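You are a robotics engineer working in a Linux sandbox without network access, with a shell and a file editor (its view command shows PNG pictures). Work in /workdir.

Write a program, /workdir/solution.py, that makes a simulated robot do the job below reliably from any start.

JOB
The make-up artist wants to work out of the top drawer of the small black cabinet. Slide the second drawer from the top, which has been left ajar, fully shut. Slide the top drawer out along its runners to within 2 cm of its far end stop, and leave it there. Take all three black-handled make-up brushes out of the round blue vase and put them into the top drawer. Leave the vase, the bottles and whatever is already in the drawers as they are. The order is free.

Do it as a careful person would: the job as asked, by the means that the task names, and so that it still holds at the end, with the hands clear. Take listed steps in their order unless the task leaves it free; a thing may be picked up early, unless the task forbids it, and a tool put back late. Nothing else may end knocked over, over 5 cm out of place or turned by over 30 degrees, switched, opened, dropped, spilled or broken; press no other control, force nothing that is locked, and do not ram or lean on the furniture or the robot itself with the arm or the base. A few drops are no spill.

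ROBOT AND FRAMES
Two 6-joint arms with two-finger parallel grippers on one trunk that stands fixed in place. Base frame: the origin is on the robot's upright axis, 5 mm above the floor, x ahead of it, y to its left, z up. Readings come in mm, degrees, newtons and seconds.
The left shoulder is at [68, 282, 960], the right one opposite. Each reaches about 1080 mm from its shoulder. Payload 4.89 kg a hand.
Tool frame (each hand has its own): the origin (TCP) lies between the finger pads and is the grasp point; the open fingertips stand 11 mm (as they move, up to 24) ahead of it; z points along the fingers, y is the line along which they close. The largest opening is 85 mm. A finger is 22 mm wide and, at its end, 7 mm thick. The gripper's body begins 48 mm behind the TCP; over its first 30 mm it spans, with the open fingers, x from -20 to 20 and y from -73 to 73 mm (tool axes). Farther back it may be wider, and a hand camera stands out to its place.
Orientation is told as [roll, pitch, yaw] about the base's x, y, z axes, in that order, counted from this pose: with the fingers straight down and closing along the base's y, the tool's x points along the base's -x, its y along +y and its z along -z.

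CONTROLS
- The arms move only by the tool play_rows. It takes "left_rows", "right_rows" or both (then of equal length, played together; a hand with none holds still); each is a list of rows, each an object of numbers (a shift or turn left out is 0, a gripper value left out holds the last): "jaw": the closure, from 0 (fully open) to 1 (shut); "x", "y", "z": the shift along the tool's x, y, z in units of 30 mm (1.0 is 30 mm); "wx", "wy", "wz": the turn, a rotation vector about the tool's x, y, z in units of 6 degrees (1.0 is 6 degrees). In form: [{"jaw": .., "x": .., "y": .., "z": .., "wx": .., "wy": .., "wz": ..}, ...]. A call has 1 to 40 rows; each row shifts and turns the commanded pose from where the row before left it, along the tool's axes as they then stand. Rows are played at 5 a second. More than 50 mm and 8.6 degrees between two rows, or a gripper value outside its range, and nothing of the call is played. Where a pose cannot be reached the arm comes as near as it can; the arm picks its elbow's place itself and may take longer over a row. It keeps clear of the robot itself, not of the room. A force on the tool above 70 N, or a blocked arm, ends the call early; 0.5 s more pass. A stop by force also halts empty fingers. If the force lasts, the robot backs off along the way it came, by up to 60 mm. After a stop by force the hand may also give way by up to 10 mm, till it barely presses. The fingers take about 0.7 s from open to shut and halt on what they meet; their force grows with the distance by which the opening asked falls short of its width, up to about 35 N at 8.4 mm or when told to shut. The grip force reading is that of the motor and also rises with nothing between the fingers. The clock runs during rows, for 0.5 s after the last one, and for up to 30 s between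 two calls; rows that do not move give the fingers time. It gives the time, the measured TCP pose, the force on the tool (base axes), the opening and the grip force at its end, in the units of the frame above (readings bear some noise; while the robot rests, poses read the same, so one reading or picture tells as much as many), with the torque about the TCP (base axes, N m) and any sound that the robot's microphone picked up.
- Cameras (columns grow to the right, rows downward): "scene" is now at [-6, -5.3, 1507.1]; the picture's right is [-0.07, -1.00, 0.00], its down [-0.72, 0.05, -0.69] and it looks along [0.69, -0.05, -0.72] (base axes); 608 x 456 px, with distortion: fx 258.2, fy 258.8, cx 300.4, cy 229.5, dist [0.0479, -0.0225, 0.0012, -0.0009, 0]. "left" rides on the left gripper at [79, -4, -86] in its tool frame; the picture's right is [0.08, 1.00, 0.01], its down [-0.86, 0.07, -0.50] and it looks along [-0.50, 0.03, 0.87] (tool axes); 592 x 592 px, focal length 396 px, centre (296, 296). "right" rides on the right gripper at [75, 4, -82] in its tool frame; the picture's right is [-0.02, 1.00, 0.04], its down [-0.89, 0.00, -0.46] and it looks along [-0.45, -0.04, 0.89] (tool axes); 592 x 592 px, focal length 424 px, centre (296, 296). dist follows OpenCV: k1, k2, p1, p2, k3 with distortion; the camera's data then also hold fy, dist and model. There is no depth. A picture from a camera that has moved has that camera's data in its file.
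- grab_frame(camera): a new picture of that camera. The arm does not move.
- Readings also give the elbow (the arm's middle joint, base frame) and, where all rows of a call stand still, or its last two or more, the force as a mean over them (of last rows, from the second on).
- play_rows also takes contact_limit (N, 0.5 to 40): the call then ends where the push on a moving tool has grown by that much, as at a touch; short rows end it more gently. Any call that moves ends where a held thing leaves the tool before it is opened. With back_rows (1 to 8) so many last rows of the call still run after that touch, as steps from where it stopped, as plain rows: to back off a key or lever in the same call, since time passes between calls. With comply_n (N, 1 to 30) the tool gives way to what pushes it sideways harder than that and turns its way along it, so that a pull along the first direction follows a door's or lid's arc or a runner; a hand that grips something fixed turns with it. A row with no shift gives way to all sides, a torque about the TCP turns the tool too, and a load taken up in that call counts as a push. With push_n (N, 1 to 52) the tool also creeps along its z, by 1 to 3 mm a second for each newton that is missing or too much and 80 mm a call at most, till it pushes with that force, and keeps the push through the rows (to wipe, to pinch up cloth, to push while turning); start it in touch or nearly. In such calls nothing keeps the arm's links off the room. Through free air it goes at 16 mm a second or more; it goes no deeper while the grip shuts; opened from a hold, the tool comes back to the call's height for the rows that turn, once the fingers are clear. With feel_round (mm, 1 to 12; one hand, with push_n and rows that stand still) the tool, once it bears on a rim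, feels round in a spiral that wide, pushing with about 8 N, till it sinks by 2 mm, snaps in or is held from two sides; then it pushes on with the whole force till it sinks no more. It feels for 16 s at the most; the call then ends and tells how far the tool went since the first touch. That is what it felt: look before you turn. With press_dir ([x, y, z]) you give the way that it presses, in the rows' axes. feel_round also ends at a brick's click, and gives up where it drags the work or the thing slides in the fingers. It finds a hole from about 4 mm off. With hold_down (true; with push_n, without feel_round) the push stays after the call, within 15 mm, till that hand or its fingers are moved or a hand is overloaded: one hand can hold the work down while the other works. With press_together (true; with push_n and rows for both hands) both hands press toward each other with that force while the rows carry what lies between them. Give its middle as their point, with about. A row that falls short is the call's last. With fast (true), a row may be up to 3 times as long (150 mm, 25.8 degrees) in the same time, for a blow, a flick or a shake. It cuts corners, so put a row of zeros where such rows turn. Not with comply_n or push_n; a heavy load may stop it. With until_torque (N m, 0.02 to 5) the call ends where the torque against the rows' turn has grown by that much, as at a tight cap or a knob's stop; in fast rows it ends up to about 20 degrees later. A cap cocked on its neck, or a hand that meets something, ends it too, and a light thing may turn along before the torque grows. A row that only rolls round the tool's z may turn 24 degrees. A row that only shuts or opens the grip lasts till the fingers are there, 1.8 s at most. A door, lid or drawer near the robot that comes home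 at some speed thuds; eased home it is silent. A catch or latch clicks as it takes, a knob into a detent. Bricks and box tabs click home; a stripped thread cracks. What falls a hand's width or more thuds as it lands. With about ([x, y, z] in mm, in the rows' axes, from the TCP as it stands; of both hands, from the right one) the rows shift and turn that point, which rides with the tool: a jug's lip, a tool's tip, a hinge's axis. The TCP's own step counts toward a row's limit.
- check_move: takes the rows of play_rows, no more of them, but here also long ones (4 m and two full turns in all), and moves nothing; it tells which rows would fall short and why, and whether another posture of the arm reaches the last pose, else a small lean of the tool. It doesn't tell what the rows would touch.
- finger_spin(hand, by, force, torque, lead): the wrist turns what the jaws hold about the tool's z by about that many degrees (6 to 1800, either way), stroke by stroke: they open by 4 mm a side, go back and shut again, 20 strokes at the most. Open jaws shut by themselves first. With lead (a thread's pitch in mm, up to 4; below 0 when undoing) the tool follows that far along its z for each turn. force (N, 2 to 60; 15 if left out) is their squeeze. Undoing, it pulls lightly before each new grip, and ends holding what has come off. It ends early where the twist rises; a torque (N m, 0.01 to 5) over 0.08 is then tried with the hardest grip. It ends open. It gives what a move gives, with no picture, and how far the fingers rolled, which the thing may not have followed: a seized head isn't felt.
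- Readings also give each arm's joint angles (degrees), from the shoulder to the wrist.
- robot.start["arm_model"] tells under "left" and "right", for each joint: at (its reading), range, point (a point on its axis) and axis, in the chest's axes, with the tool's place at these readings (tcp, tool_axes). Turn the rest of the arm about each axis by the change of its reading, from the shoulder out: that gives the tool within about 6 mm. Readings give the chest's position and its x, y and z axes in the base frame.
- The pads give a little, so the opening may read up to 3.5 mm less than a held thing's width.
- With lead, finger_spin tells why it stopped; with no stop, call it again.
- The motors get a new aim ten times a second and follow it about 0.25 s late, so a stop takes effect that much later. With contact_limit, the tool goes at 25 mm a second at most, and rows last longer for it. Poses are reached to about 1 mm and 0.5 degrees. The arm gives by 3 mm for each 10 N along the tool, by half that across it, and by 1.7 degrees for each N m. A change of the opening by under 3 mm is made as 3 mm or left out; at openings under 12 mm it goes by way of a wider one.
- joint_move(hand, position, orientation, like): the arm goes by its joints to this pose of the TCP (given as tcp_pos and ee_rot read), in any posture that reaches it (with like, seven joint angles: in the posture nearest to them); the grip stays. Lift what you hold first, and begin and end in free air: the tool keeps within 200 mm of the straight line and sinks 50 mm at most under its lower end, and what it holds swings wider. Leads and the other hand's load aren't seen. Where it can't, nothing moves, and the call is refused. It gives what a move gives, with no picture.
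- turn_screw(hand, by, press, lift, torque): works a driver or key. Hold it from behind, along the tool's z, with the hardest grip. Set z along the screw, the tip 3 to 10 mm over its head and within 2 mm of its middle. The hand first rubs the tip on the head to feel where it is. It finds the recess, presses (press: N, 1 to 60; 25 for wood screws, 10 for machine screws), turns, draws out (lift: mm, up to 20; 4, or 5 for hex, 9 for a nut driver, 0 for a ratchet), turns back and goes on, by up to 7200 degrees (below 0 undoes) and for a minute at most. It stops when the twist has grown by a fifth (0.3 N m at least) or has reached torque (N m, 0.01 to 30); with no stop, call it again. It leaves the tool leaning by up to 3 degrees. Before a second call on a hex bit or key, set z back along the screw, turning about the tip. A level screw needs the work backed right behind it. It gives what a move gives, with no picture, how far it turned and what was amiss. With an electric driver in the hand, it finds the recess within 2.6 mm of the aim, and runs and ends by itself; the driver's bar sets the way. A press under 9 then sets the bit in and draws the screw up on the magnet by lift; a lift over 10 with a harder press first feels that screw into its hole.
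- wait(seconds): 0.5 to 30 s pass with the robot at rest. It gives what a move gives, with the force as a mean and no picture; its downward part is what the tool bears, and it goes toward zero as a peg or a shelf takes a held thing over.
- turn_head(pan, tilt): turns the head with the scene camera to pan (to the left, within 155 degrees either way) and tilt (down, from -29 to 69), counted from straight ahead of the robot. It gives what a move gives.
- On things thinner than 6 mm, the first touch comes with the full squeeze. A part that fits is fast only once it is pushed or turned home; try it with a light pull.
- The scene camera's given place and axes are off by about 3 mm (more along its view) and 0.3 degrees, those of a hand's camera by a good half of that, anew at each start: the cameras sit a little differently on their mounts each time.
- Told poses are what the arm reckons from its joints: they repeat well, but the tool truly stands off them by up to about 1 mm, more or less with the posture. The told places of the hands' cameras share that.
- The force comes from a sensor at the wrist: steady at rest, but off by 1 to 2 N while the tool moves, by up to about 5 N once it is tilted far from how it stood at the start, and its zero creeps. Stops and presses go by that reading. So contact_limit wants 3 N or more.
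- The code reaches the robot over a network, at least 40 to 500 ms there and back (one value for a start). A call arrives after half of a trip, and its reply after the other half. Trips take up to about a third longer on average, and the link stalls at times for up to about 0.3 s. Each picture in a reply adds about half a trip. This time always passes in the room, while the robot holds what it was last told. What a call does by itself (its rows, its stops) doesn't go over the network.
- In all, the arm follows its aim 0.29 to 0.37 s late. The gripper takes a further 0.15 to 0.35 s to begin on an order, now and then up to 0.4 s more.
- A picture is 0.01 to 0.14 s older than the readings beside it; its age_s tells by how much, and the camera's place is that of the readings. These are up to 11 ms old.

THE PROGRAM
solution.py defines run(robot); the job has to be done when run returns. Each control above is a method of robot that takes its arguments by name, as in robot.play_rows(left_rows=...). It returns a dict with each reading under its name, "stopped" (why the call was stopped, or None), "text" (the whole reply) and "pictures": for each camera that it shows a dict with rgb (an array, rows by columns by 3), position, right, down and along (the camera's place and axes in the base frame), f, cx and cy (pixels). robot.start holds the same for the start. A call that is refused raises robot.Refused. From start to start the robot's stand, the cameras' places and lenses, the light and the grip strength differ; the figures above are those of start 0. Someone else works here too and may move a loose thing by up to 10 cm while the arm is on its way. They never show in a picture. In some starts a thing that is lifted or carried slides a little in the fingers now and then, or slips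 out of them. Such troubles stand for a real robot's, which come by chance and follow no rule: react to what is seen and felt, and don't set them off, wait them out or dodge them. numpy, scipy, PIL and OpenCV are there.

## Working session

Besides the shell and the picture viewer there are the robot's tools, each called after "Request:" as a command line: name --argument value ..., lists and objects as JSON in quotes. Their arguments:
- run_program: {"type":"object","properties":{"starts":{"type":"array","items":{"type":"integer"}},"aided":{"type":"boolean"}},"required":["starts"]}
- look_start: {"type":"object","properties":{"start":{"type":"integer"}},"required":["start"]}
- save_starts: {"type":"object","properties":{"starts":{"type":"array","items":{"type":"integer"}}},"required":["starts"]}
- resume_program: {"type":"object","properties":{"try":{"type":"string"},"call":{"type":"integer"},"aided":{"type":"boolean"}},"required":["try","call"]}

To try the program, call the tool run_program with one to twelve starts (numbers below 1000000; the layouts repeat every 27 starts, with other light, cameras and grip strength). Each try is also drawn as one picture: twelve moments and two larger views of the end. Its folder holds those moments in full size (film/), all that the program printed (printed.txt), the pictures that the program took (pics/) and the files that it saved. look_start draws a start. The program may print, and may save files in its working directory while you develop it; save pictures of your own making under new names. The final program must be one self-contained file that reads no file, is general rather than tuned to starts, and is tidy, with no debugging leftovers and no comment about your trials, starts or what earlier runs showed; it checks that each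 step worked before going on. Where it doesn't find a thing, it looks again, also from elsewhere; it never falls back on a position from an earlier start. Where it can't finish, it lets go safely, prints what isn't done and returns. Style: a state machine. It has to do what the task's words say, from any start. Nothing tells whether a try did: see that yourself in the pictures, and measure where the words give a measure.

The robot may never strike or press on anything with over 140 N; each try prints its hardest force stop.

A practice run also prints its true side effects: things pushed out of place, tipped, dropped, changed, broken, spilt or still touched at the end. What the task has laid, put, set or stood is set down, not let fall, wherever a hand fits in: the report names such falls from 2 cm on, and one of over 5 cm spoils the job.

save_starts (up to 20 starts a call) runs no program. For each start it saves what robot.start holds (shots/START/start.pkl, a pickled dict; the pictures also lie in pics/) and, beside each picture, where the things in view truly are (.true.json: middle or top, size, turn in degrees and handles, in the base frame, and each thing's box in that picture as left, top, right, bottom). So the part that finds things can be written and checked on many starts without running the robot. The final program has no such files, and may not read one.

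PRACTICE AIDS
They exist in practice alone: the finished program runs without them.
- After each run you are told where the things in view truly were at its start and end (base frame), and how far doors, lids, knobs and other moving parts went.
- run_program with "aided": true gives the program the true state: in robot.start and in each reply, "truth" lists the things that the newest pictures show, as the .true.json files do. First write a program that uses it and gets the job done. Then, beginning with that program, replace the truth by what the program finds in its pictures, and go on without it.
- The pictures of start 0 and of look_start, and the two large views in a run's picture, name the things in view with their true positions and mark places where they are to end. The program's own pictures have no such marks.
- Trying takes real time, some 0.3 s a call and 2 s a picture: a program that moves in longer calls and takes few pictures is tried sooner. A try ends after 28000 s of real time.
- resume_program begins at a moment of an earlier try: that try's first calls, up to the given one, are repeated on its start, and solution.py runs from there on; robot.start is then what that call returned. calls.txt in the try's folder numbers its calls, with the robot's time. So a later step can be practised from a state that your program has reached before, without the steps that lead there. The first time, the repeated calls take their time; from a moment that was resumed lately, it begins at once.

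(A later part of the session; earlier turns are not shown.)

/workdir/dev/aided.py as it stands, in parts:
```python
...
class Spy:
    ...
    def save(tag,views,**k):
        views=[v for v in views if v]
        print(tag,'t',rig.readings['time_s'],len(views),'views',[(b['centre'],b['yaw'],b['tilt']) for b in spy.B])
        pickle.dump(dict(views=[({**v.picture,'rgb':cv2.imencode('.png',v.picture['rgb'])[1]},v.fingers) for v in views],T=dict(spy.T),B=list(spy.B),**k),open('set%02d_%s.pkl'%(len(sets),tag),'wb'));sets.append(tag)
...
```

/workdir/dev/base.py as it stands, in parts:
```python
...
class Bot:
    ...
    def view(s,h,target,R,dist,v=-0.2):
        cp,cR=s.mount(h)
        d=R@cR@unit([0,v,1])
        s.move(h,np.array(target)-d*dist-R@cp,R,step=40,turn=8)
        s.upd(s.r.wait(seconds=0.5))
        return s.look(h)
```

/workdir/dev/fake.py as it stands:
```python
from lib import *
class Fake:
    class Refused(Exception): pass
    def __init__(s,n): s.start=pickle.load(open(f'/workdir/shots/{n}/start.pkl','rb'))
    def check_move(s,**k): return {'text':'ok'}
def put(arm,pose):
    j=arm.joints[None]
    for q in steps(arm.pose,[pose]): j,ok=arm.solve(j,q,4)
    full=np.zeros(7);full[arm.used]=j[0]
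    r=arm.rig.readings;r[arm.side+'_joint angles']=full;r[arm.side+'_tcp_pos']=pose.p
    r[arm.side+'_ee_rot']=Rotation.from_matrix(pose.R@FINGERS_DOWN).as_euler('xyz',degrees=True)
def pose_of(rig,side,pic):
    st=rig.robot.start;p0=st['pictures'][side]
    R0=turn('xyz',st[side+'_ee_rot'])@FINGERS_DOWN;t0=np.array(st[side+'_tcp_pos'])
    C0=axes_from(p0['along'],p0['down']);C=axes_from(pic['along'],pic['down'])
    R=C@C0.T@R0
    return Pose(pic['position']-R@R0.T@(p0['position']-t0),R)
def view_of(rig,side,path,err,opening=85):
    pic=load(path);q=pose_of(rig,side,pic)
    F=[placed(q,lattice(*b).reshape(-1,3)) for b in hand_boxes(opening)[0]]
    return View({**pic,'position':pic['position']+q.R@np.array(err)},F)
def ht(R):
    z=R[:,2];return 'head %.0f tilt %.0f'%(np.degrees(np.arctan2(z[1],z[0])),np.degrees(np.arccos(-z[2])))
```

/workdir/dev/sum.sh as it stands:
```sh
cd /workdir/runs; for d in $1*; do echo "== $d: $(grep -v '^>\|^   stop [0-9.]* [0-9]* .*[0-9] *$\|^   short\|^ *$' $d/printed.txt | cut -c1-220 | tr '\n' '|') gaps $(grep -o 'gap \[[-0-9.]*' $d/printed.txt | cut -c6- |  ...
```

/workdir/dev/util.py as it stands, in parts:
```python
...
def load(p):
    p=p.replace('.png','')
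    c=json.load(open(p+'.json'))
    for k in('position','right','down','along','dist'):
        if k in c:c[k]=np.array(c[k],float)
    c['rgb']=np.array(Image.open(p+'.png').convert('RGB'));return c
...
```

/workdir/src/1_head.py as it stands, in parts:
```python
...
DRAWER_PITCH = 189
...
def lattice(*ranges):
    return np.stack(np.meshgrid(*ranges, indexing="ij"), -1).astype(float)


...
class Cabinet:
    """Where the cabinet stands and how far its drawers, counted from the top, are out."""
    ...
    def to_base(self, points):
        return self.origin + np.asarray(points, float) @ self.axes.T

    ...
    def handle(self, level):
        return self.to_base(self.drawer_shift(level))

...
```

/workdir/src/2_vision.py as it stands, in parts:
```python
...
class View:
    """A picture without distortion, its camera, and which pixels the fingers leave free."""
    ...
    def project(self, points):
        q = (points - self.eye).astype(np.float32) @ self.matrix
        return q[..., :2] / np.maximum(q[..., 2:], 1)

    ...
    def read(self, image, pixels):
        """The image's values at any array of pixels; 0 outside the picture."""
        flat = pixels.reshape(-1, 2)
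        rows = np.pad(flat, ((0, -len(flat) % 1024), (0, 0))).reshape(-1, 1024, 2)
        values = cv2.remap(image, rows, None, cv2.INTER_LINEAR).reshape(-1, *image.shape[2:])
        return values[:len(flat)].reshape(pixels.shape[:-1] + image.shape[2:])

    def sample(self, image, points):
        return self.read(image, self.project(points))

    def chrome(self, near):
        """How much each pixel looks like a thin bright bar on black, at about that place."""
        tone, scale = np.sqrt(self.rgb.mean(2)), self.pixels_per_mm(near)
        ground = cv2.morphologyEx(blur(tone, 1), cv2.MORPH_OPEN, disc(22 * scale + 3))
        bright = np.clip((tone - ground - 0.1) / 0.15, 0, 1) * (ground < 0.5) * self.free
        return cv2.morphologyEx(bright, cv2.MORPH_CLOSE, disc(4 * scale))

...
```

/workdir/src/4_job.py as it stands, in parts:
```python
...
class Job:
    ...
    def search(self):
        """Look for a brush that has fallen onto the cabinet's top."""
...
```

Request:
run_program --starts '[54,60,66,65,81,82,83,84,85,86,88,89]'

```text
start 54: the program ran to its end; ended at 393 s after 253 calls; force stops 0; side effects: none; picture: runs/016_start54/film.png
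truly, at the start (base frame, mm): black cabinet second drawer middle [778.0, 124.0, 523.0], slid to 96.2 (shut 0.0, open 300.0); black cabinet top drawer middle [875.0, 121.0, 712.0], slid to 0.0 (shut 0.0, open 300.0); make-up brush middle [783.0, -17.0, 938.0], turned -174.0 degrees; make-up brush middle [814.0, 5.0, 938.0], turned 66.0 degrees; make-up brush middle [818.0, -33.0, 938.0], turned -54.0 degrees; mousse bottle middle [737.0, -35.0, 924.0], turned -42.0 degrees; smoothing lotion bottle middle [829.0, 252.0, 958.0], turned 86.0 degrees; scalp tonic bottle middle [829.0, 112.0, 934.0], turned -52.0 degrees; globe vase middle [805.0, -15.0, 899.0], turned 6.0 degrees; volume lotion bottle middle [895.0, -40.0, 983.0], turned -12.0 degrees
truly, at the end (base frame, mm): black cabinet second drawer middle [874.0, 121.0, 523.0], slid to 0.0 (shut 0.0, open 300.0); black cabinet top drawer middle [577.0, 130.0, 712.0], slid to 298.1 (shut 0.0, open 300.0); make-up brush middle [576.0, 129.0, 667.0], turned 149.0 degrees; inside of the black cabinet top drawer top [644.0, 128.0, 660.0], turned -2.0 degrees; make-up brush middle [498.0, 35.0, 667.0], turned 137.0 degrees
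truly, parts that move: black cabinet second drawer slides from 0 (shut) to 300 (open) mm: 96.2 at the start, 0 to 96.3 on the way, 0 at the end; black cabinet top drawer slides from 0 (shut) to 300 (open) mm: 0 at the start, 0 to 300 on the way, 298.1 at the end; black cabinet third drawer slides from 0 (shut) to 300 (open) mm: 0 at the start, 0 to 0 on the way, 0 at the end

start 60: the program ran to its end; ended at 350 s after 251 calls; force stops 0; side effects: none; picture: runs/016_start60/film.png
truly, at the start (base frame, mm): black cabinet second drawer middle [711.0, 164.0, 523.0], slid to 103.6 (shut 0.0, open 300.0); black cabinet top drawer middle [814.0, 174.0, 712.0], slid to 0.0 (shut 0.0, open 300.0); make-up brush middle [747.0, 18.0, 937.0], turned -167.0 degrees; make-up brush middle [776.0, 44.0, 937.0], turned 73.0 degrees; make-up brush middle [784.0, 7.0, 937.0], turned -47.0 degrees; smoothing lotion bottle middle [703.0, 275.0, 968.0], turned 73.0 degrees; mousse bottle middle [698.0, 2.0, 924.0], turned -34.0 degrees; scalp tonic bottle middle [719.0, 124.0, 936.0], turned -33.0 degrees; globe vase middle [769.0, 23.0, 899.0], turned 13.0 degrees; texture lotion bottle middle [830.0, 147.0, 982.0], turned 20.0 degrees
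truly, at the end (base frame, mm): black cabinet second drawer middle [814.0, 174.0, 523.0], slid to 0.0 (shut 0.0, open 300.0); black cabinet top drawer middle [517.0, 144.0, 712.0], slid to 299.0 (shut 0.0, open 300.0); make-up brush middle [465.0, 58.0, 666.0], turned 157.0 degrees; inside of the black cabinet top drawer top [584.0, 151.0, 659.0], turned 6.0 degrees; make-up brush middle [502.0, 144.0, 666.0], turned 19.0 degrees; smoothing lotion bottle middle [703.0, 275.0, 968.0], turned 73.0 degrees
truly, parts that move: black cabinet second drawer slides from 0 (shut) to 300 (open) mm: 103.6 at the start, -0 to 103.7 on the way, 0 at the end; black cabinet top drawer slides from 0 (shut) to 300 (open) mm: 0 at the start, 0 to 300 on the way, 299 at the end; black cabinet third drawer slides from 0 (shut) to 300 (open) mm: 0 at the start, 0 to 0 on the way, 0 at the end

start 66: the program ran to its end; ended at 327 s after 243 calls; force stops 0; side effects: none; picture: runs/016_start66/film.png
truly, at the start (base frame, mm): black cabinet second drawer middle [691.0, 147.0, 533.0], slid to 138.1 (shut 0.0, open 300.0); black cabinet top drawer middle [829.0, 147.0, 723.0], slid to 0.0 (shut 0.0, open 300.0); make-up brush middle [744.0, 8.0, 948.0], turned -179.0 degrees; make-up brush middle [777.0, 28.0, 948.0], turned 49.0 degrees; make-up brush middle [778.0, -10.0, 948.0], turned -59.0 degrees; smoothing lotion bottle middle [777.0, 272.0, 975.0], turned 40.0 degrees; scalp tonic bottle middle [748.0, 128.0, 949.0], turned -14.0 degrees; mousse bottle middle [718.0, -48.0, 935.0], turned -28.0 degrees; gloss serum bottle middle [906.0, 131.0, 983.0], turned 43.0 degrees; texture lotion bottle middle [868.0, 66.0, 993.0], turned 5.0 degrees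; globe vase middle [766.0, 8.0, 909.0], turned 1.0 degrees; volume lotion bottle middle [854.0, -13.0, 986.0], turned -10.0 degrees
truly, at the end (base frame, mm): black cabinet second drawer middle [829.0, 147.0, 533.0], slid to 0.1 (shut 0.0, open 300.0); black cabinet top drawer middle [529.0, 147.0, 723.0], slid to 299.6 (shut 0.0, open 300.0); make-up brush middle [509.0, 148.0, 677.0], turned -143.0 degrees; inside of the black cabinet top drawer top [597.0, 147.0, 670.0], turned 0.0 degrees; make-up brush middle [500.0, 251.0, 677.0], turned 73.0 degrees
truly, parts that move: black cabinet second drawer slides from 0 (shut) to 300 (open) mm: 138.1 at the start, 0.1 to 138.9 on the way, 0.1 at the end; black cabinet top drawer slides from 0 (shut) to 300 (open) mm: 0 at the start, 0 to 300 on the way, 299.6 at the end; black cabinet third drawer slides from 0 (shut) to 300 (open) mm: 0 at the start, 0 to 0 on the way, 0 at the end

start 65: the program ran to its end; ended at 360 s after 242 calls; force stops 0; side effects: none; picture: runs/016_start65/film.png
truly, at the start (base frame, mm): black cabinet second drawer middle [692.0, 24.0, 529.0], slid to 132.6 (shut 0.0, open 300.0); black cabinet top drawer middle [825.0, 14.0, 718.0], slid to 0.0 (shut 0.0, open 300.0); make-up brush middle [733.0, -131.0, 944.0], turned 165.0 degrees; make-up brush middle [770.0, -121.0, 944.0], turned 45.0 degrees; make-up brush middle [760.0, -158.0, 944.0], turned -75.0 degrees; smoothing lotion bottle middle [823.0, 147.0, 976.0], turned 64.0 degrees; mousse bottle middle [683.0, -94.0, 929.0], turned -75.0 degrees; scalp tonic bottle middle [749.0, 18.0, 944.0], turned -53.0 degrees; globe vase middle [754.0, -137.0, 905.0], turned -15.0 degrees; volume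 lotion bottle middle [838.0, -147.0, 986.0], turned -14.0 degrees; texture lotion bottle middle [828.0, -47.0, 979.0], turned 0.0 degrees; tea tree lotion bottle middle [908.0, -123.0, 938.0], turned 12.0 degrees; gloss serum bottle middle [922.0, 26.0, 978.0], turned 16.0 degrees; hair primer bottle middle [975.0, -174.0, 945.0], turned -7.0 degrees
truly, at the end (base frame, mm): black cabinet second drawer middle [825.0, 14.0, 529.0], slid to 0.0 (shut 0.0, open 300.0); black cabinet top drawer middle [526.0, 35.0, 718.0], slid to 299.6 (shut 0.0, open 300.0); make-up brush middle [558.0, 113.0, 673.0], turned -94.0 degrees; inside of the black cabinet top drawer top [593.0, 31.0, 665.0], turned -4.0 degrees; make-up brush middle [517.0, -43.0, 673.0], turned 104.0 degrees; make-up brush middle [504.0, 40.0, 673.0], turned -165.0 degrees
truly, parts that move: black cabinet second drawer slides from 0 (shut) to 300 (open) mm: 132.6 at the start, -0 to 132.9 on the way, 0 at the end; black cabinet top drawer slides from 0 (shut) to 300 (open) mm: 0 at the start, 0 to 300 on the way, 299.6 at the end; black cabinet third drawer slides from 0 (shut) to 300 (open) mm: 0 at the start, 0 to 0 on the way, 0 at the end

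start 81: the program ran to its end; ended at 397 s after 274 calls; force stops 0; side effects: none; picture: runs/016_start81/film.png
truly, at the start (base frame, mm): black cabinet second drawer middle [778.0, 124.0, 523.0], slid to 96.2 (shut 0.0, open 300.0); black cabinet top drawer middle [875.0, 121.0, 712.0], slid to 0.0 (shut 0.0, open 300.0); make-up brush middle [783.0, -18.0, 938.0], turned -150.0 degrees; make-up brush middle [814.0, 5.0, 938.0], turned 66.0 degrees; make-up brush middle [818.0, -33.0, 938.0], turned -54.0 degrees; smoothing lotion bottle middle [829.0, 252.0, 958.0], turned 86.0 degrees; scalp tonic bottle middle [829.0, 112.0, 934.0], turned -52.0 degrees; mousse bottle middle [737.0, -35.0, 924.0], turned -42.0 degrees; gloss serum bottle middle [943.0, 165.0, 968.0], turned -4.0 degrees; globe vase middle [805.0, -15.0, 899.0], turned 6.0 degrees; volume lotion bottle middle [895.0, -40.0, 983.0], turned -12.0 degrees
truly, at the end (base frame, mm): black cabinet second drawer middle [875.0, 121.0, 523.0], slid to 0.0 (shut 0.0, open 300.0); black cabinet top drawer middle [576.0, 130.0, 712.0], slid to 298.8 (shut 0.0, open 300.0); make-up brush middle [593.0, 206.0, 667.0], turned 105.0 degrees; inside of the black cabinet top drawer top [643.0, 128.0, 660.0], turned -2.0 degrees; make-up brush middle [495.0, 33.0, 667.0], turned 149.0 degrees; make-up brush middle [572.0, 70.0, 667.0], turned 42.0 degrees
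truly, parts that move: black cabinet second drawer slides from 0 (shut) to 300 (open) mm: 96.2 at the start, 0 to 96.8 on the way, 0 at the end; black cabinet top drawer slides from 0 (shut) to 300 (open) mm: 0 at the start, 0 to 300 on the way, 298.8 at the end; black cabinet third drawer slides from 0 (shut) to 300 (open) mm: 0 at the start, 0 to 0 on the way, 0 at the end

start 82: the program ran to its end; ended at 374 s after 242 calls; force stops 0; side effects: none; picture: runs/016_start82/film.png
truly, at the start (base frame, mm): black cabinet second drawer middle [777.0, 137.0, 526.0], slid to 97.4 (shut 0.0, open 300.0); black cabinet top drawer middle [874.0, 144.0, 715.0], slid to 0.0 (shut 0.0, open 300.0); make-up brush middle [800.0, -3.0, 941.0], turned -174.0 degrees; make-up brush middle [832.0, 19.0, 941.0], turned 66.0 degrees; make-up brush middle [835.0, -19.0, 941.0], turned -46.0 degrees; mousse bottle middle [752.0, -25.0, 926.0], turned -36.0 degrees; smoothing lotion bottle middle [775.0, 280.0, 964.0], turned 137.0 degrees; globe vase middle [823.0, -1.0, 902.0], turned 6.0 degrees; scalp tonic bottle middle [816.0, 131.0, 943.0], turned -50.0 degrees; volume lotion bottle middle [910.0, -14.0, 979.0], turned -6.0 degrees; texture lotion bottle middle [907.0, 67.0, 991.0], turned 35.0 degrees
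truly, at the end (base frame, mm): black cabinet second drawer middle [874.0, 144.0, 526.0], slid to -0.0 (shut 0.0, open 300.0); black cabinet top drawer middle [577.0, 124.0, 715.0], slid to 297.6 (shut 0.0, open 300.0); make-up brush middle [572.0, 147.0, 670.0], turned -163.0 degrees; inside of the black cabinet top drawer top [645.0, 129.0, 663.0], turned 4.0 degrees; make-up brush middle [532.0, 100.0, 670.0], turned -162.0 degrees
truly, parts that move: black cabinet second drawer slides from 0 (shut) to 300 (open) mm: 97.4 at the start, -0 to 98.6 on the way, -0 at the end; black cabinet top drawer slides from 0 (shut) to 300 (open) mm: 0 at the start, 0 to 300 on the way, 297.6 at the end; black cabinet third drawer slides from 0 (shut) to 300 (open) mm: 0 at the start, 0 to 0 on the way, 0 at the end

start 83: the program ran to its end; ended at 351 s after 243 calls; force stops 0; side effects: none; picture: runs/016_start83/film.png
truly, at the start (base frame, mm): black cabinet second drawer middle [742.0, 6.0, 535.0], slid to 127.3 (shut 0.0, open 300.0); black cabinet top drawer middle [869.0, -7.0, 725.0], slid to 0.0 (shut 0.0, open 300.0); make-up brush middle [769.0, -141.0, 950.0], turned 167.0 degrees; make-up brush middle [806.0, -130.0, 950.0], turned 47.0 degrees; make-up brush middle [797.0, -167.0, 950.0], turned -73.0 degrees; mousse bottle middle [719.0, -152.0, 932.0], turned -46.0 degrees; globe vase middle [791.0, -146.0, 911.0], turned -13.0 degrees; smoothing lotion bottle middle [857.0, 97.0, 971.0], turned 144.0 degrees
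truly, at the end (base frame, mm): black cabinet second drawer middle [869.0, -7.0, 535.0], slid to -0.0 (shut 0.0, open 300.0); black cabinet top drawer middle [571.0, 25.0, 725.0], slid to 299.4 (shut 0.0, open 300.0); make-up brush middle [576.0, -53.0, 679.0], turned -97.0 degrees; inside of the black cabinet top drawer top [638.0, 17.0, 672.0], turned -6.0 degrees; make-up brush middle [586.0, 47.0, 679.0], turned 50.0 degrees; make-up brush middle [534.0, 32.0, 679.0], turned 177.0 degrees
truly, parts that move: black cabinet second drawer slides from 0 (shut) to 300 (open) mm: 127.3 at the start, -0 to 127.7 on the way, -0 at the end; black cabinet top drawer slides from 0 (shut) to 300 (open) mm: 0 at the start, 0 to 300 on the way, 299.4 at the end; black cabinet third drawer slides from 0 (shut) to 300 (open) mm: 0 at the start, 0 to 0 on the way, 0 at the end

start 84: the program ran to its end; ended at 346 s after 242 calls; force stops 0; side effects: none; picture: runs/016_start84/film.png
truly, at the start (base frame, mm): black cabinet second drawer middle [760.0, 150.0, 524.0], slid to 138.9 (shut 0.0, open 300.0); black cabinet top drawer middle [899.0, 155.0, 713.0], slid to 0.0 (shut 0.0, open 300.0); make-up brush middle [820.0, 1.0, 939.0], turned 179.0 degrees; make-up brush middle [853.0, 19.0, 939.0], turned 59.0 degrees; make-up brush middle [852.0, -19.0, 939.0], turned -61.0 degrees; smoothing lotion bottle middle [844.0, 292.0, 971.0], turned 143.0 degrees; mousse bottle middle [781.0, 45.0, 927.0], turned -58.0 degrees; scalp tonic bottle middle [827.0, 116.0, 938.0], turned 4.0 degrees; globe vase middle [842.0, 1.0, 900.0], turned -1.0 degrees
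truly, at the end (base frame, mm): black cabinet second drawer middle [899.0, 155.0, 524.0], slid to 0.1 (shut 0.0, open 300.0); black cabinet top drawer middle [599.0, 144.0, 713.0], slid to 299.8 (shut 0.0, open 300.0); make-up brush middle [607.0, 226.0, 668.0], turned -90.0 degrees; inside of the black cabinet top drawer top [667.0, 147.0, 661.0], turned 2.0 degrees; make-up brush middle [660.0, 72.0, 668.0], turned -77.0 degrees
truly, parts that move: black cabinet second drawer slides from 0 (shut) to 300 (open) mm: 138.9 at the start, 0.1 to 139.3 on the way, 0.1 at the end; black cabinet top drawer slides from 0 (shut) to 300 (open) mm: 0 at the start, 0 to 300 on the way, 299.8 at the end; black cabinet third drawer slides from 0 (shut) to 300 (open) mm: 0 at the start, 0 to 0 on the way, 0 at the end

start 85: the program ran to its end; ended at 83 s after 59 calls; force stops 0; side effects: none; picture: runs/016_start85/film.png
truly, at the start (base frame, mm): black cabinet second drawer middle [685.0, 214.0, 520.0], slid to 137.7 (shut 0.0, open 300.0); black cabinet top drawer middle [822.0, 231.0, 709.0], slid to 0.0 (shut 0.0, open 300.0); make-up brush middle [754.0, 86.0, 934.0], turned -164.0 degrees; make-up brush middle [789.0, 102.0, 934.0], turned 53.0 degrees; make-up brush middle [790.0, 67.0, 934.0], turned -38.0 degrees; mousse bottle middle [715.0, 37.0, 918.0], turned -35.0 degrees; smoothing lotion bottle middle [730.0, 285.0, 964.0], turned 68.0 degrees; globe vase middle [776.0, 84.0, 896.0], turned -6.0 degrees; volume lotion bottle middle [866.0, 75.0, 985.0], turned -3.0 degrees; scalp tonic bottle middle [797.0, 203.0, 933.0], turned -23.0 degrees; texture lotion bottle middle [877.0, 158.0, 980.0], turned -21.0 degrees;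 tea tree lotion bottle middle [936.0, 94.0, 935.0], turned 27.0 degrees
truly, at the end (base frame, mm): black cabinet second drawer middle [822.0, 231.0, 520.0], slid to 0.0 (shut 0.0, open 300.0); black cabinet top drawer middle [524.0, 195.0, 709.0], slid to 300.0 (shut 0.0, open 300.0); make-up brush middle [754.0, 86.0, 934.0], turned -164.0 degrees; inside of the black cabinet top drawer top [591.0, 203.0, 656.0], turned 7.0 degrees; make-up brush middle [789.0, 102.0, 934.0], turned 53.0 degrees; make-up brush middle [790.0, 67.0, 934.0], turned -38.0 degrees; smoothing lotion bottle middle [730.0, 285.0, 964.0], turned 68.0 degrees
truly, parts that move: black cabinet second drawer slides from 0 (shut) to 300 (open) mm: 137.7 at the start, -0 to 138 on the way, 0 at the end; black cabinet top drawer slides from 0 (shut) to 300 (open) mm: 0 at the start, 0 to 300 on the way, 300 at the end; black cabinet third drawer slides from 0 (shut) to 300 (open) mm: 0 at the start, 0 to 0 on the way, 0 at the end

start 86: the program ran to its end; ended at 373 s after 242 calls; force stops 0; side effects: none; picture: runs/016_start86/film.png
truly, at the start (base frame, mm): black cabinet second drawer middle [689.0, 139.0, 537.0], slid to 128.1 (shut 0.0, open 300.0); black cabinet top drawer middle [817.0, 143.0, 726.0], slid to 0.0 (shut 0.0, open 300.0); make-up brush middle [737.0, -6.0, 951.0], turned -170.0 degrees; make-up brush middle [766.0, 19.0, 951.0], turned 64.0 degrees; make-up brush middle [773.0, -19.0, 951.0], turned -50.0 degrees; mousse bottle middle [693.0, -37.0, 936.0], turned -66.0 degrees; smoothing lotion bottle middle [721.0, 190.0, 982.0], turned 152.0 degrees; globe vase middle [759.0, -2.0, 913.0], turned 10.0 degrees; volume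 lotion bottle middle [846.0, -6.0, 994.0], turned 6.0 degrees; scalp tonic bottle middle [743.0, 119.0, 952.0], turned -60.0 degrees
truly, at the end (base frame, mm): black cabinet second drawer middle [817.0, 143.0, 537.0], slid to 0.0 (shut 0.0, open 300.0); black cabinet top drawer middle [517.0, 133.0, 726.0], slid to 299.4 (shut 0.0, open 300.0); inside of the black cabinet top drawer top [585.0, 136.0, 673.0], turned 2.0 degrees; make-up brush middle [523.0, 137.0, 680.0], turned -151.0 degrees; make-up brush middle [472.0, 112.0, 680.0], turned -163.0 degrees; smoothing lotion bottle middle [721.0, 190.0, 982.0], turned 152.0 degrees
truly, parts that move: black cabinet second drawer slides from 0 (shut) to 300 (open) mm: 128.1 at the start, 0 to 128.8 on the way, 0 at the end; black cabinet top drawer slides from 0 (shut) to 300 (open) mm: 0 at the start, 0 to 300 on the way, 299.4 at the end; black cabinet third drawer slides from 0 (shut) to 300 (open) mm: 0 at the start, 0 to 0 on the way, 0 at the end

start 88: the program ran to its end; ended at 343 s after 242 calls; force stops 0; side effects: none; picture: runs/016_start88/film.png
truly, at the start (base frame, mm): black cabinet second drawer middle [730.0, 35.0, 520.0], slid to 113.1 (shut 0.0, open 300.0); black cabinet top drawer middle [842.0, 27.0, 709.0], slid to 0.0 (shut 0.0, open 300.0); make-up brush middle [750.0, -113.0, 935.0], turned -173.0 degrees; make-up brush middle [781.0, -91.0, 935.0], turned 67.0 degrees; make-up brush middle [785.0, -128.0, 935.0], turned -53.0 degrees; smoothing lotion bottle middle [744.0, 134.0, 964.0], turned 41.0 degrees; mousse bottle middle [698.0, -123.0, 923.0], turned -44.0 degrees; scalp tonic bottle middle [784.0, 28.0, 931.0], turned -12.0 degrees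; globe vase middle [772.0, -111.0, 896.0], turned 7.0 degrees; volume lotion bottle middle [855.0, -134.0, 987.0], turned -14.0 degrees; gloss serum bottle middle [909.0, 52.0, 968.0], turned -22.0 degrees; texture lotion bottle middle [867.0, -48.0, 974.0], turned -2.0 degrees
truly, at the end (base frame, mm): black cabinet second drawer middle [842.0, 27.0, 520.0], slid to 0.0 (shut 0.0, open 300.0); black cabinet top drawer middle [543.0, 49.0, 709.0], slid to 299.8 (shut 0.0, open 300.0); make-up brush middle [576.0, 129.0, 664.0], turned -94.0 degrees; inside of the black cabinet top drawer top [611.0, 44.0, 657.0], turned -4.0 degrees; make-up brush middle [464.0, -46.0, 664.0], turned -170.0 degrees; make-up brush middle [518.0, 50.0, 664.0], turned -4.0 degrees
truly, parts that move: black cabinet second drawer slides from 0 (shut) to 300 (open) mm: 113.1 at the start, -0 to 113.7 on the way, 0 at the end; black cabinet top drawer slides from 0 (shut) to 300 (open) mm: 0 at the start, 0 to 300 on the way, 299.8 at the end; black cabinet third drawer slides from 0 (shut) to 300 (open) mm: 0 at the start, 0 to 0 on the way, 0 at the end

start 89: the program ran to its end; ended at 340 s after 255 calls; force stops 0; side effects: none; picture: runs/016_start89/film.png
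truly, at the start (base frame, mm): black cabinet second drawer middle [740.0, 117.0, 536.0], slid to 106.5 (shut 0.0, open 300.0); black cabinet top drawer middle [847.0, 121.0, 725.0], slid to 0.0 (shut 0.0, open 300.0); make-up brush middle [768.0, -32.0, 950.0], turned 162.0 degrees; make-up brush middle [801.0, -12.0, 950.0], turned 62.0 degrees; make-up brush middle [802.0, -50.0, 950.0], turned -67.0 degrees; smoothing lotion bottle middle [803.0, 198.0, 978.0], turned 87.0 degrees; mousse bottle middle [719.0, -44.0, 939.0], turned -38.0 degrees; scalp tonic bottle middle [837.0, 126.0, 948.0], turned -27.0 degrees; texture lotion bottle middle [850.0, 48.0, 990.0], turned 12.0 degrees
truly, at the end (base frame, mm): black cabinet second drawer middle [847.0, 121.0, 536.0], slid to -0.0 (shut 0.0, open 300.0); black cabinet top drawer middle [548.0, 111.0, 725.0], slid to 298.7 (shut 0.0, open 300.0); make-up brush middle [547.0, 134.0, 679.0], turned -166.0 degrees; inside of the black cabinet top drawer top [616.0, 113.0, 672.0], turned 2.0 degrees; make-up brush middle [545.0, 16.0, 679.0], turned 66.0 degrees; make-up brush middle [543.0, 67.0, 679.0], turned -130.0 degrees
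truly, parts that move: black cabinet second drawer slides from 0 (shut) to 300 (open) mm: 106.5 at the start, -0 to 106.5 on the way, -0 at the end; black cabinet top drawer slides from 0 (shut) to 300 (open) mm: 0 at the start, 0 to 300 on the way, 298.7 at the end; black cabinet third drawer slides from 0 (shut) to 300 (open) mm: 0 at the start, 0 to 0 on the way, 0 at the end
```

```bash
cd /workdir && sh dev/sum.sh 016; sed 's/ *$//' runs/016_start85/printed.txt | cut -c1-300; grep -ho 'pres.*' runs/016*/printed.txt | sed 's/ \[.*//' | tr '\n' '|' | cut -c1-3000
```

```text
== 016_start54:    SOUND 46.1 thud|Done.| gaps 7.1 12.6 13.  short 11.6 11.8 11.8  limits 20 20 30 4 4 4 
== 016_start60:    SOUND 44.5 thud|Done.| gaps 13.2 8.6 14.1  short 11.5 11.7 11.4  limits 20 20 4 4 4 
== 016_start65:    SOUND 48.8 thud|Done.| gaps 13.6 13.9 13.9  short 16.7 11.8 12.6  limits 20 20 4 4 4 
== 016_start66:    SOUND 43.7 thud|Done.| gaps 14.2 15.2 14.8  short 14.5 14.4 14.0  limits 20 20 30 4 4 4 
== 016_start81:    SOUND 48.8 thud|Done.| gaps 14.4 6.1 13.5  short 12.6 13.6 12.6  limits 20 20 4 4 4 
== 016_start82:    SOUND 48.8 thud|Done.| gaps 13.3 8.6 14.1  short 11.9 12.1 12.3  limits 20 20 4 4 4 
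== 016_start83:    SOUND 64.4 thud|Done.| gaps 13. 9.6 14.2  short 11.7 11.8 11.3  limits 20 20 30 4 4 4 
== 016_start84:    SOUND 43.6 thud|Done.| gaps 14.8 15.3 15.  short 23.2 15.2 12.5  limits 20 20 4 4 4 
== 016_start85: open_top: the top drawer is not seen where the hand left it|open_top: the top drawer's handle is not seen|open_top: the top drawer's handle is not seen|open_top: the top drawer's handle is not seen|Not done: the top drawer is not fully open; 3 of the brushes not seen in the top drawer| gaps  short  limits 20 20 
== 016_start86:    SOUND 51.0 thud|Done.| gaps 13.4 10. 14.1  short 11.6 11.6 14.2  limits 20 20 4 4 4 
== 016_start88: Done.| gaps 12.9 11.1 8.2  short 11.0 16.0 13.1  limits 20 20 4 4 4 
== 016_start89:    SOUND 43.9 thud|Done.| gaps 14.1 6.9 12.4  short 12.4 12.5 12.7  limits 20 20 4 4 4 
> locate 25.2 cpu1 [630.5 210.4 759.5] 7.2 [  0. 136.   0.] None [ 1.   0.6 -0.8] [-1.2  1.2 -0.9]
   stop 46.4 20 [622.5, 208.5, 579.6] [-1.0, -1.1, 0.6] 10.1
> shut_second 54.0 cpu0 [630.5 210.4 759.5] 7.2 [0. 0. 0.] None
   stop 75.8 20 [324.7, 173.5, 768.6] [4.3, -1.1, -1.0] 9.6
> open_top 82.3 cpu0 [630.5 210.4 759.5] 7.2 [299.8   0.    0. ] None
open_top: the top drawer is not seen where the hand left it
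> open_top 82.3 cpu0 [630.5 210.4 759.5] 7.2 [299.8   0.    0. ] None
open_top: the top drawer's handle is not seen
> open_top 82.3 cpu0 [630.5 210.4 759.5] 7.2 [299.8   0.    0. ] None
open_top: the top drawer's handle is not seen
> open_top 82.3 cpu0 [630.5 210.4 759.5] 7.2 [299.8   0.    0. ] None
open_top: the top drawer's handle is not seen
> park 82.3 cpu0
Not done: the top drawer is not fully open; 3 of the brushes not seen in the top drawer

pres 0.67 0.56 0.42 0.37 0.13 0.10 v0.42 0.67 0.56 0.42 0.37|pres b0.33 v0.52 nan 0.46 left|pres v0.48 0.67 0.54 0.42 0.37|pres b0.27 v0.61 0.48 0.51 left|pres v0.47 0.67 0.54 0.40 0.39|pres b0.53 v0.64 nan 0.48 nan left|pres v0.52 0.67 0.54 0.40 0.38|pres 0.63 0.58 0.46 0.46 v0.43 0.63 0.58 0.46 0.46|pres b0.34 v0.54 nan right|pres v0.46 0.62 0.57 0.46 0.47|pres b0.39 v0.61 0.49 nan right|pres v0.50 0.64 0.58 0.46 0.47|pres b0.46 v0.75 0.58 nan right|pres v0.56 0.63 0.56 0.46 0.47|pres 0.56 0.41 0.43 v0.42 0.56 0.41 0.43|pres b0.29 v0.57 nan right|pres v0.45 0.55 0.41 0.43|pres b0.39 v0.66 0.33 right|pres v0.48 0.56 0.43 0.42|pres b0.49 v0.57 nan right|pres v0.54 0.54 0.43 0.43|pres 0.62 0.60 0.42 0.35 v0.47 0.62 0.60 0.42 0.35|pres b0.33 v0.46 0.41 right|pres v0.51 0.62 0.60 0.40 0.34|pres b0.40 v0.55 0.39 0.26 right|pres v0.56 0.62 0.60 0.41 0.34|pres b0.47 v0.71 nan 0.52 nan right|pres v0.61 0.62 0.60 0.44 0.35|pres 0.67 0.53 0.42 v0.42 0.67 0.53 0.42|pres b0.40 v0.54 nan right|pres v0.47 0.66 0.53 0.43|pres b0.32 v0.61 nan 0.40 left|pres v0.50 0.66 0.53 0.45|pres b0.30 v0.58 0.32 0.41 right|pres v0.57 0.67 0.51 0.44|pres 0.61 0.54 0.40 0.33 v0.41 0.61 0.54 0.40 0.33|pres b0.37 v0.52 0.43 nan right|pres v0.43 0.62 0.53 0.40 0.35|pres b0.40 v0.57 0.56 nan right|pres v0.45 0.60 0.54 0.40 0.33|pres b0.43 v0.68 0.53 nan right|pres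 v0.52 0.64 0.53 0.40 0.34|pres 0.61 0.51 0.45 0.28 v0.43 0.61 0.51 0.45|pres b0.33 v0.60 nan right|pres v0.47 0.61 0.51 0.45|pres b0.26 v0.57 0.45 nan right|pres v0.49 0.63 0.50 0.47|pres b0.53 v0.55 0.43 nan right|pres v0.57 0.62 0.48 0.46|pres 0.57 0.51 0.44 v0.42 0.57 0.51 0.44|pres b0.36 v0.57 right|pres v0.44 0.58 0.52 0.42|pres b0.34 v0.57 nan right|pres v0.50 0.61 0.50 0.38|pres b0.42 v0.62 0.34 nan right|pres v0.56 0.61 0.49 0.39|pres 0.59 0.57 0.41 0.36 v0.42 0.59 0.57 0.41 0.36|pres b0.33 v0.49 0.54 nan right|pres v0.44 0.59 0.57 0.42 0.34|pres b0.34 v0.53 nan 0.55 right|pres v0.49 0.59 0.56 0.43 0.37|pres b0.41 v0.55 0.57 nan right|pres v0.55 0.59 0.55 0.44 0.35|pres 0.65 0.59 0.45 0.38 v0.45 0.65 0.59 0.45 0.38|pres b0.45 v0.63 nan right|pres v0.48 0.66 0.59 0.44 0.38|pres b0.36 v0.57 0.44 nan right|pres v0.56 0.69 0.60 0.47 0.38|pres b0.40 v0.64 0.37 nan right|pres v0.58 0.68 0.59 0.48 0.39|pres 0.51 0.40 0.39 v0.42 0.51 0.40 0.39|pres b0.33 v0.56 nan right|pres v0.43 0.51 0.43 0.41|pres b0.45 v0.60 0.58 nan right|pres v0.47 0.52 0.43 0.41|pres b0.44 v0.64 0.36 nan right|pres v0.54 0.51 0.42 0.43|
```

View /workdir/runs/016_start85/film.png

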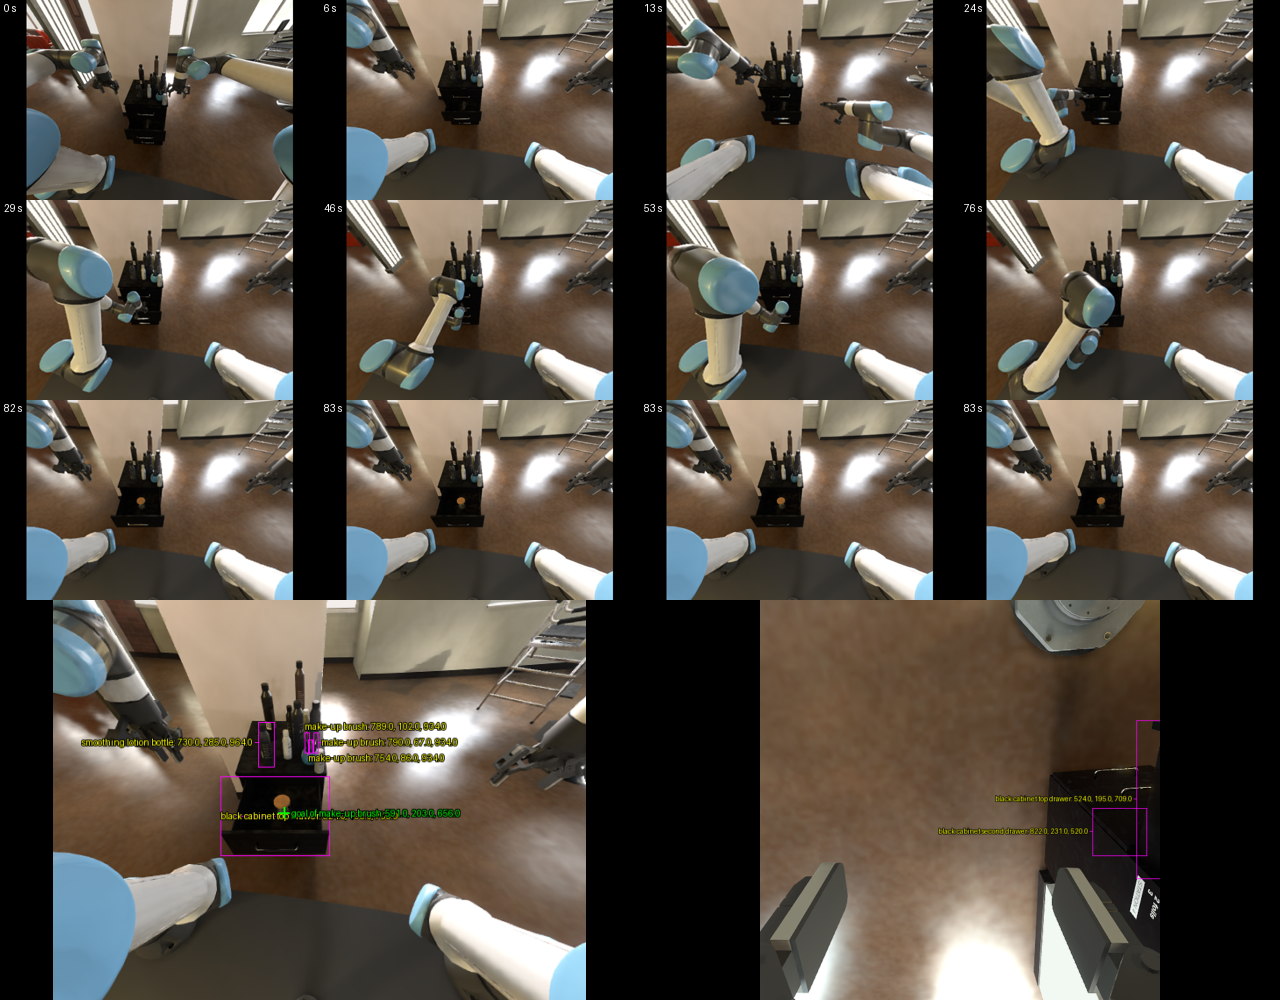

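```bash
cd /workdir/dev && cat > t85.py <<'EOF'
from fake import *
import re
def cab(r):
    s=open(r+'/printed.txt').read();m=re.search(r'> locate \S+ \S+ \[(.*?)\] (\S+)',s)
    return Cabinet([float(x) for x in m[1].split()],float(m[2]))
def sup(views,cabinet,level,span):
    outs = np.arange(*span, dtype=float)
    points = cabinet.to_base(lattice(-outs, np.linspace(-65, 65, 27), [-DRAWER_PITCH * level])[:, :, 0])
    each = [view.sample(view.chrome(cabinet.handle(level)), points).mean(1) for view in views]
    support = ndimage.gaussian_filter1d(np.sum(np.square(each), 0), 3)
    return outs[support.argmax()],round(float(support.max()),2)
if __name__=='__main__':
  ims=[]
  for r in sorted(glob.glob('/workdir/runs/01[26]_*')):
    c=cab(r);c.out[0]=300
    f=sorted(glob.glob(r+'/pics/*scene.png'))[2]
    v=View(load(f));print(r[-11:],sup([v],c,0,(270,330)))
    u=v.project(c.handle(0)).astype(int)
    ims.append(cv2.resize((v.rgb[u[1]-25:u[1]+25,u[0]-50:u[0]+50]*255).astype('u1'),None,fx=3,fy=3))
  Image.fromarray(np.vstack([np.hstack(ims[i:i+4]) for i in range(0,24,4)])).save('m.png')
EOF
python t85.py
```

```text
012_start54 (np.float64(298.0), 0.06)
012_start55 (np.float64(298.0), 0.68)
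012_start56 (np.float64(296.0), 0.72)
012_start57 (np.float64(295.0), 0.56)
012_start60 (np.float64(302.0), 0.31)
012_start61 (np.float64(297.0), 0.35)
012_start62 (np.float64(299.0), 0.46)
012_start63 (np.float64(301.0), 0.6)
012_start64 (np.float64(305.0), 0.65)
012_start65 (np.float64(299.0), 0.58)
012_start66 (np.float64(277.0), 0.08)
012_start67 (np.float64(297.0), 0.59)
016_start54 (np.float64(298.0), 0.47)
016_start60 (np.float64(302.0), 0.32)
016_start65 (np.float64(299.0), 0.6)
016_start66 (np.float64(293.0), 0.72)
016_start81 (np.float64(297.0), 0.64)
016_start82 (np.float64(296.0), 0.6)
016_start83 (np.float64(300.0), 0.82)
016_start84 (np.float64(291.0), 0.71)
016_start85 (np.float64(299.0), 0.01)
016_start86 (np.float64(298.0), 0.51)
016_start88 (np.float64(296.0), 0.43)
016_start89 (np.float64(302.0), 0.56)
```

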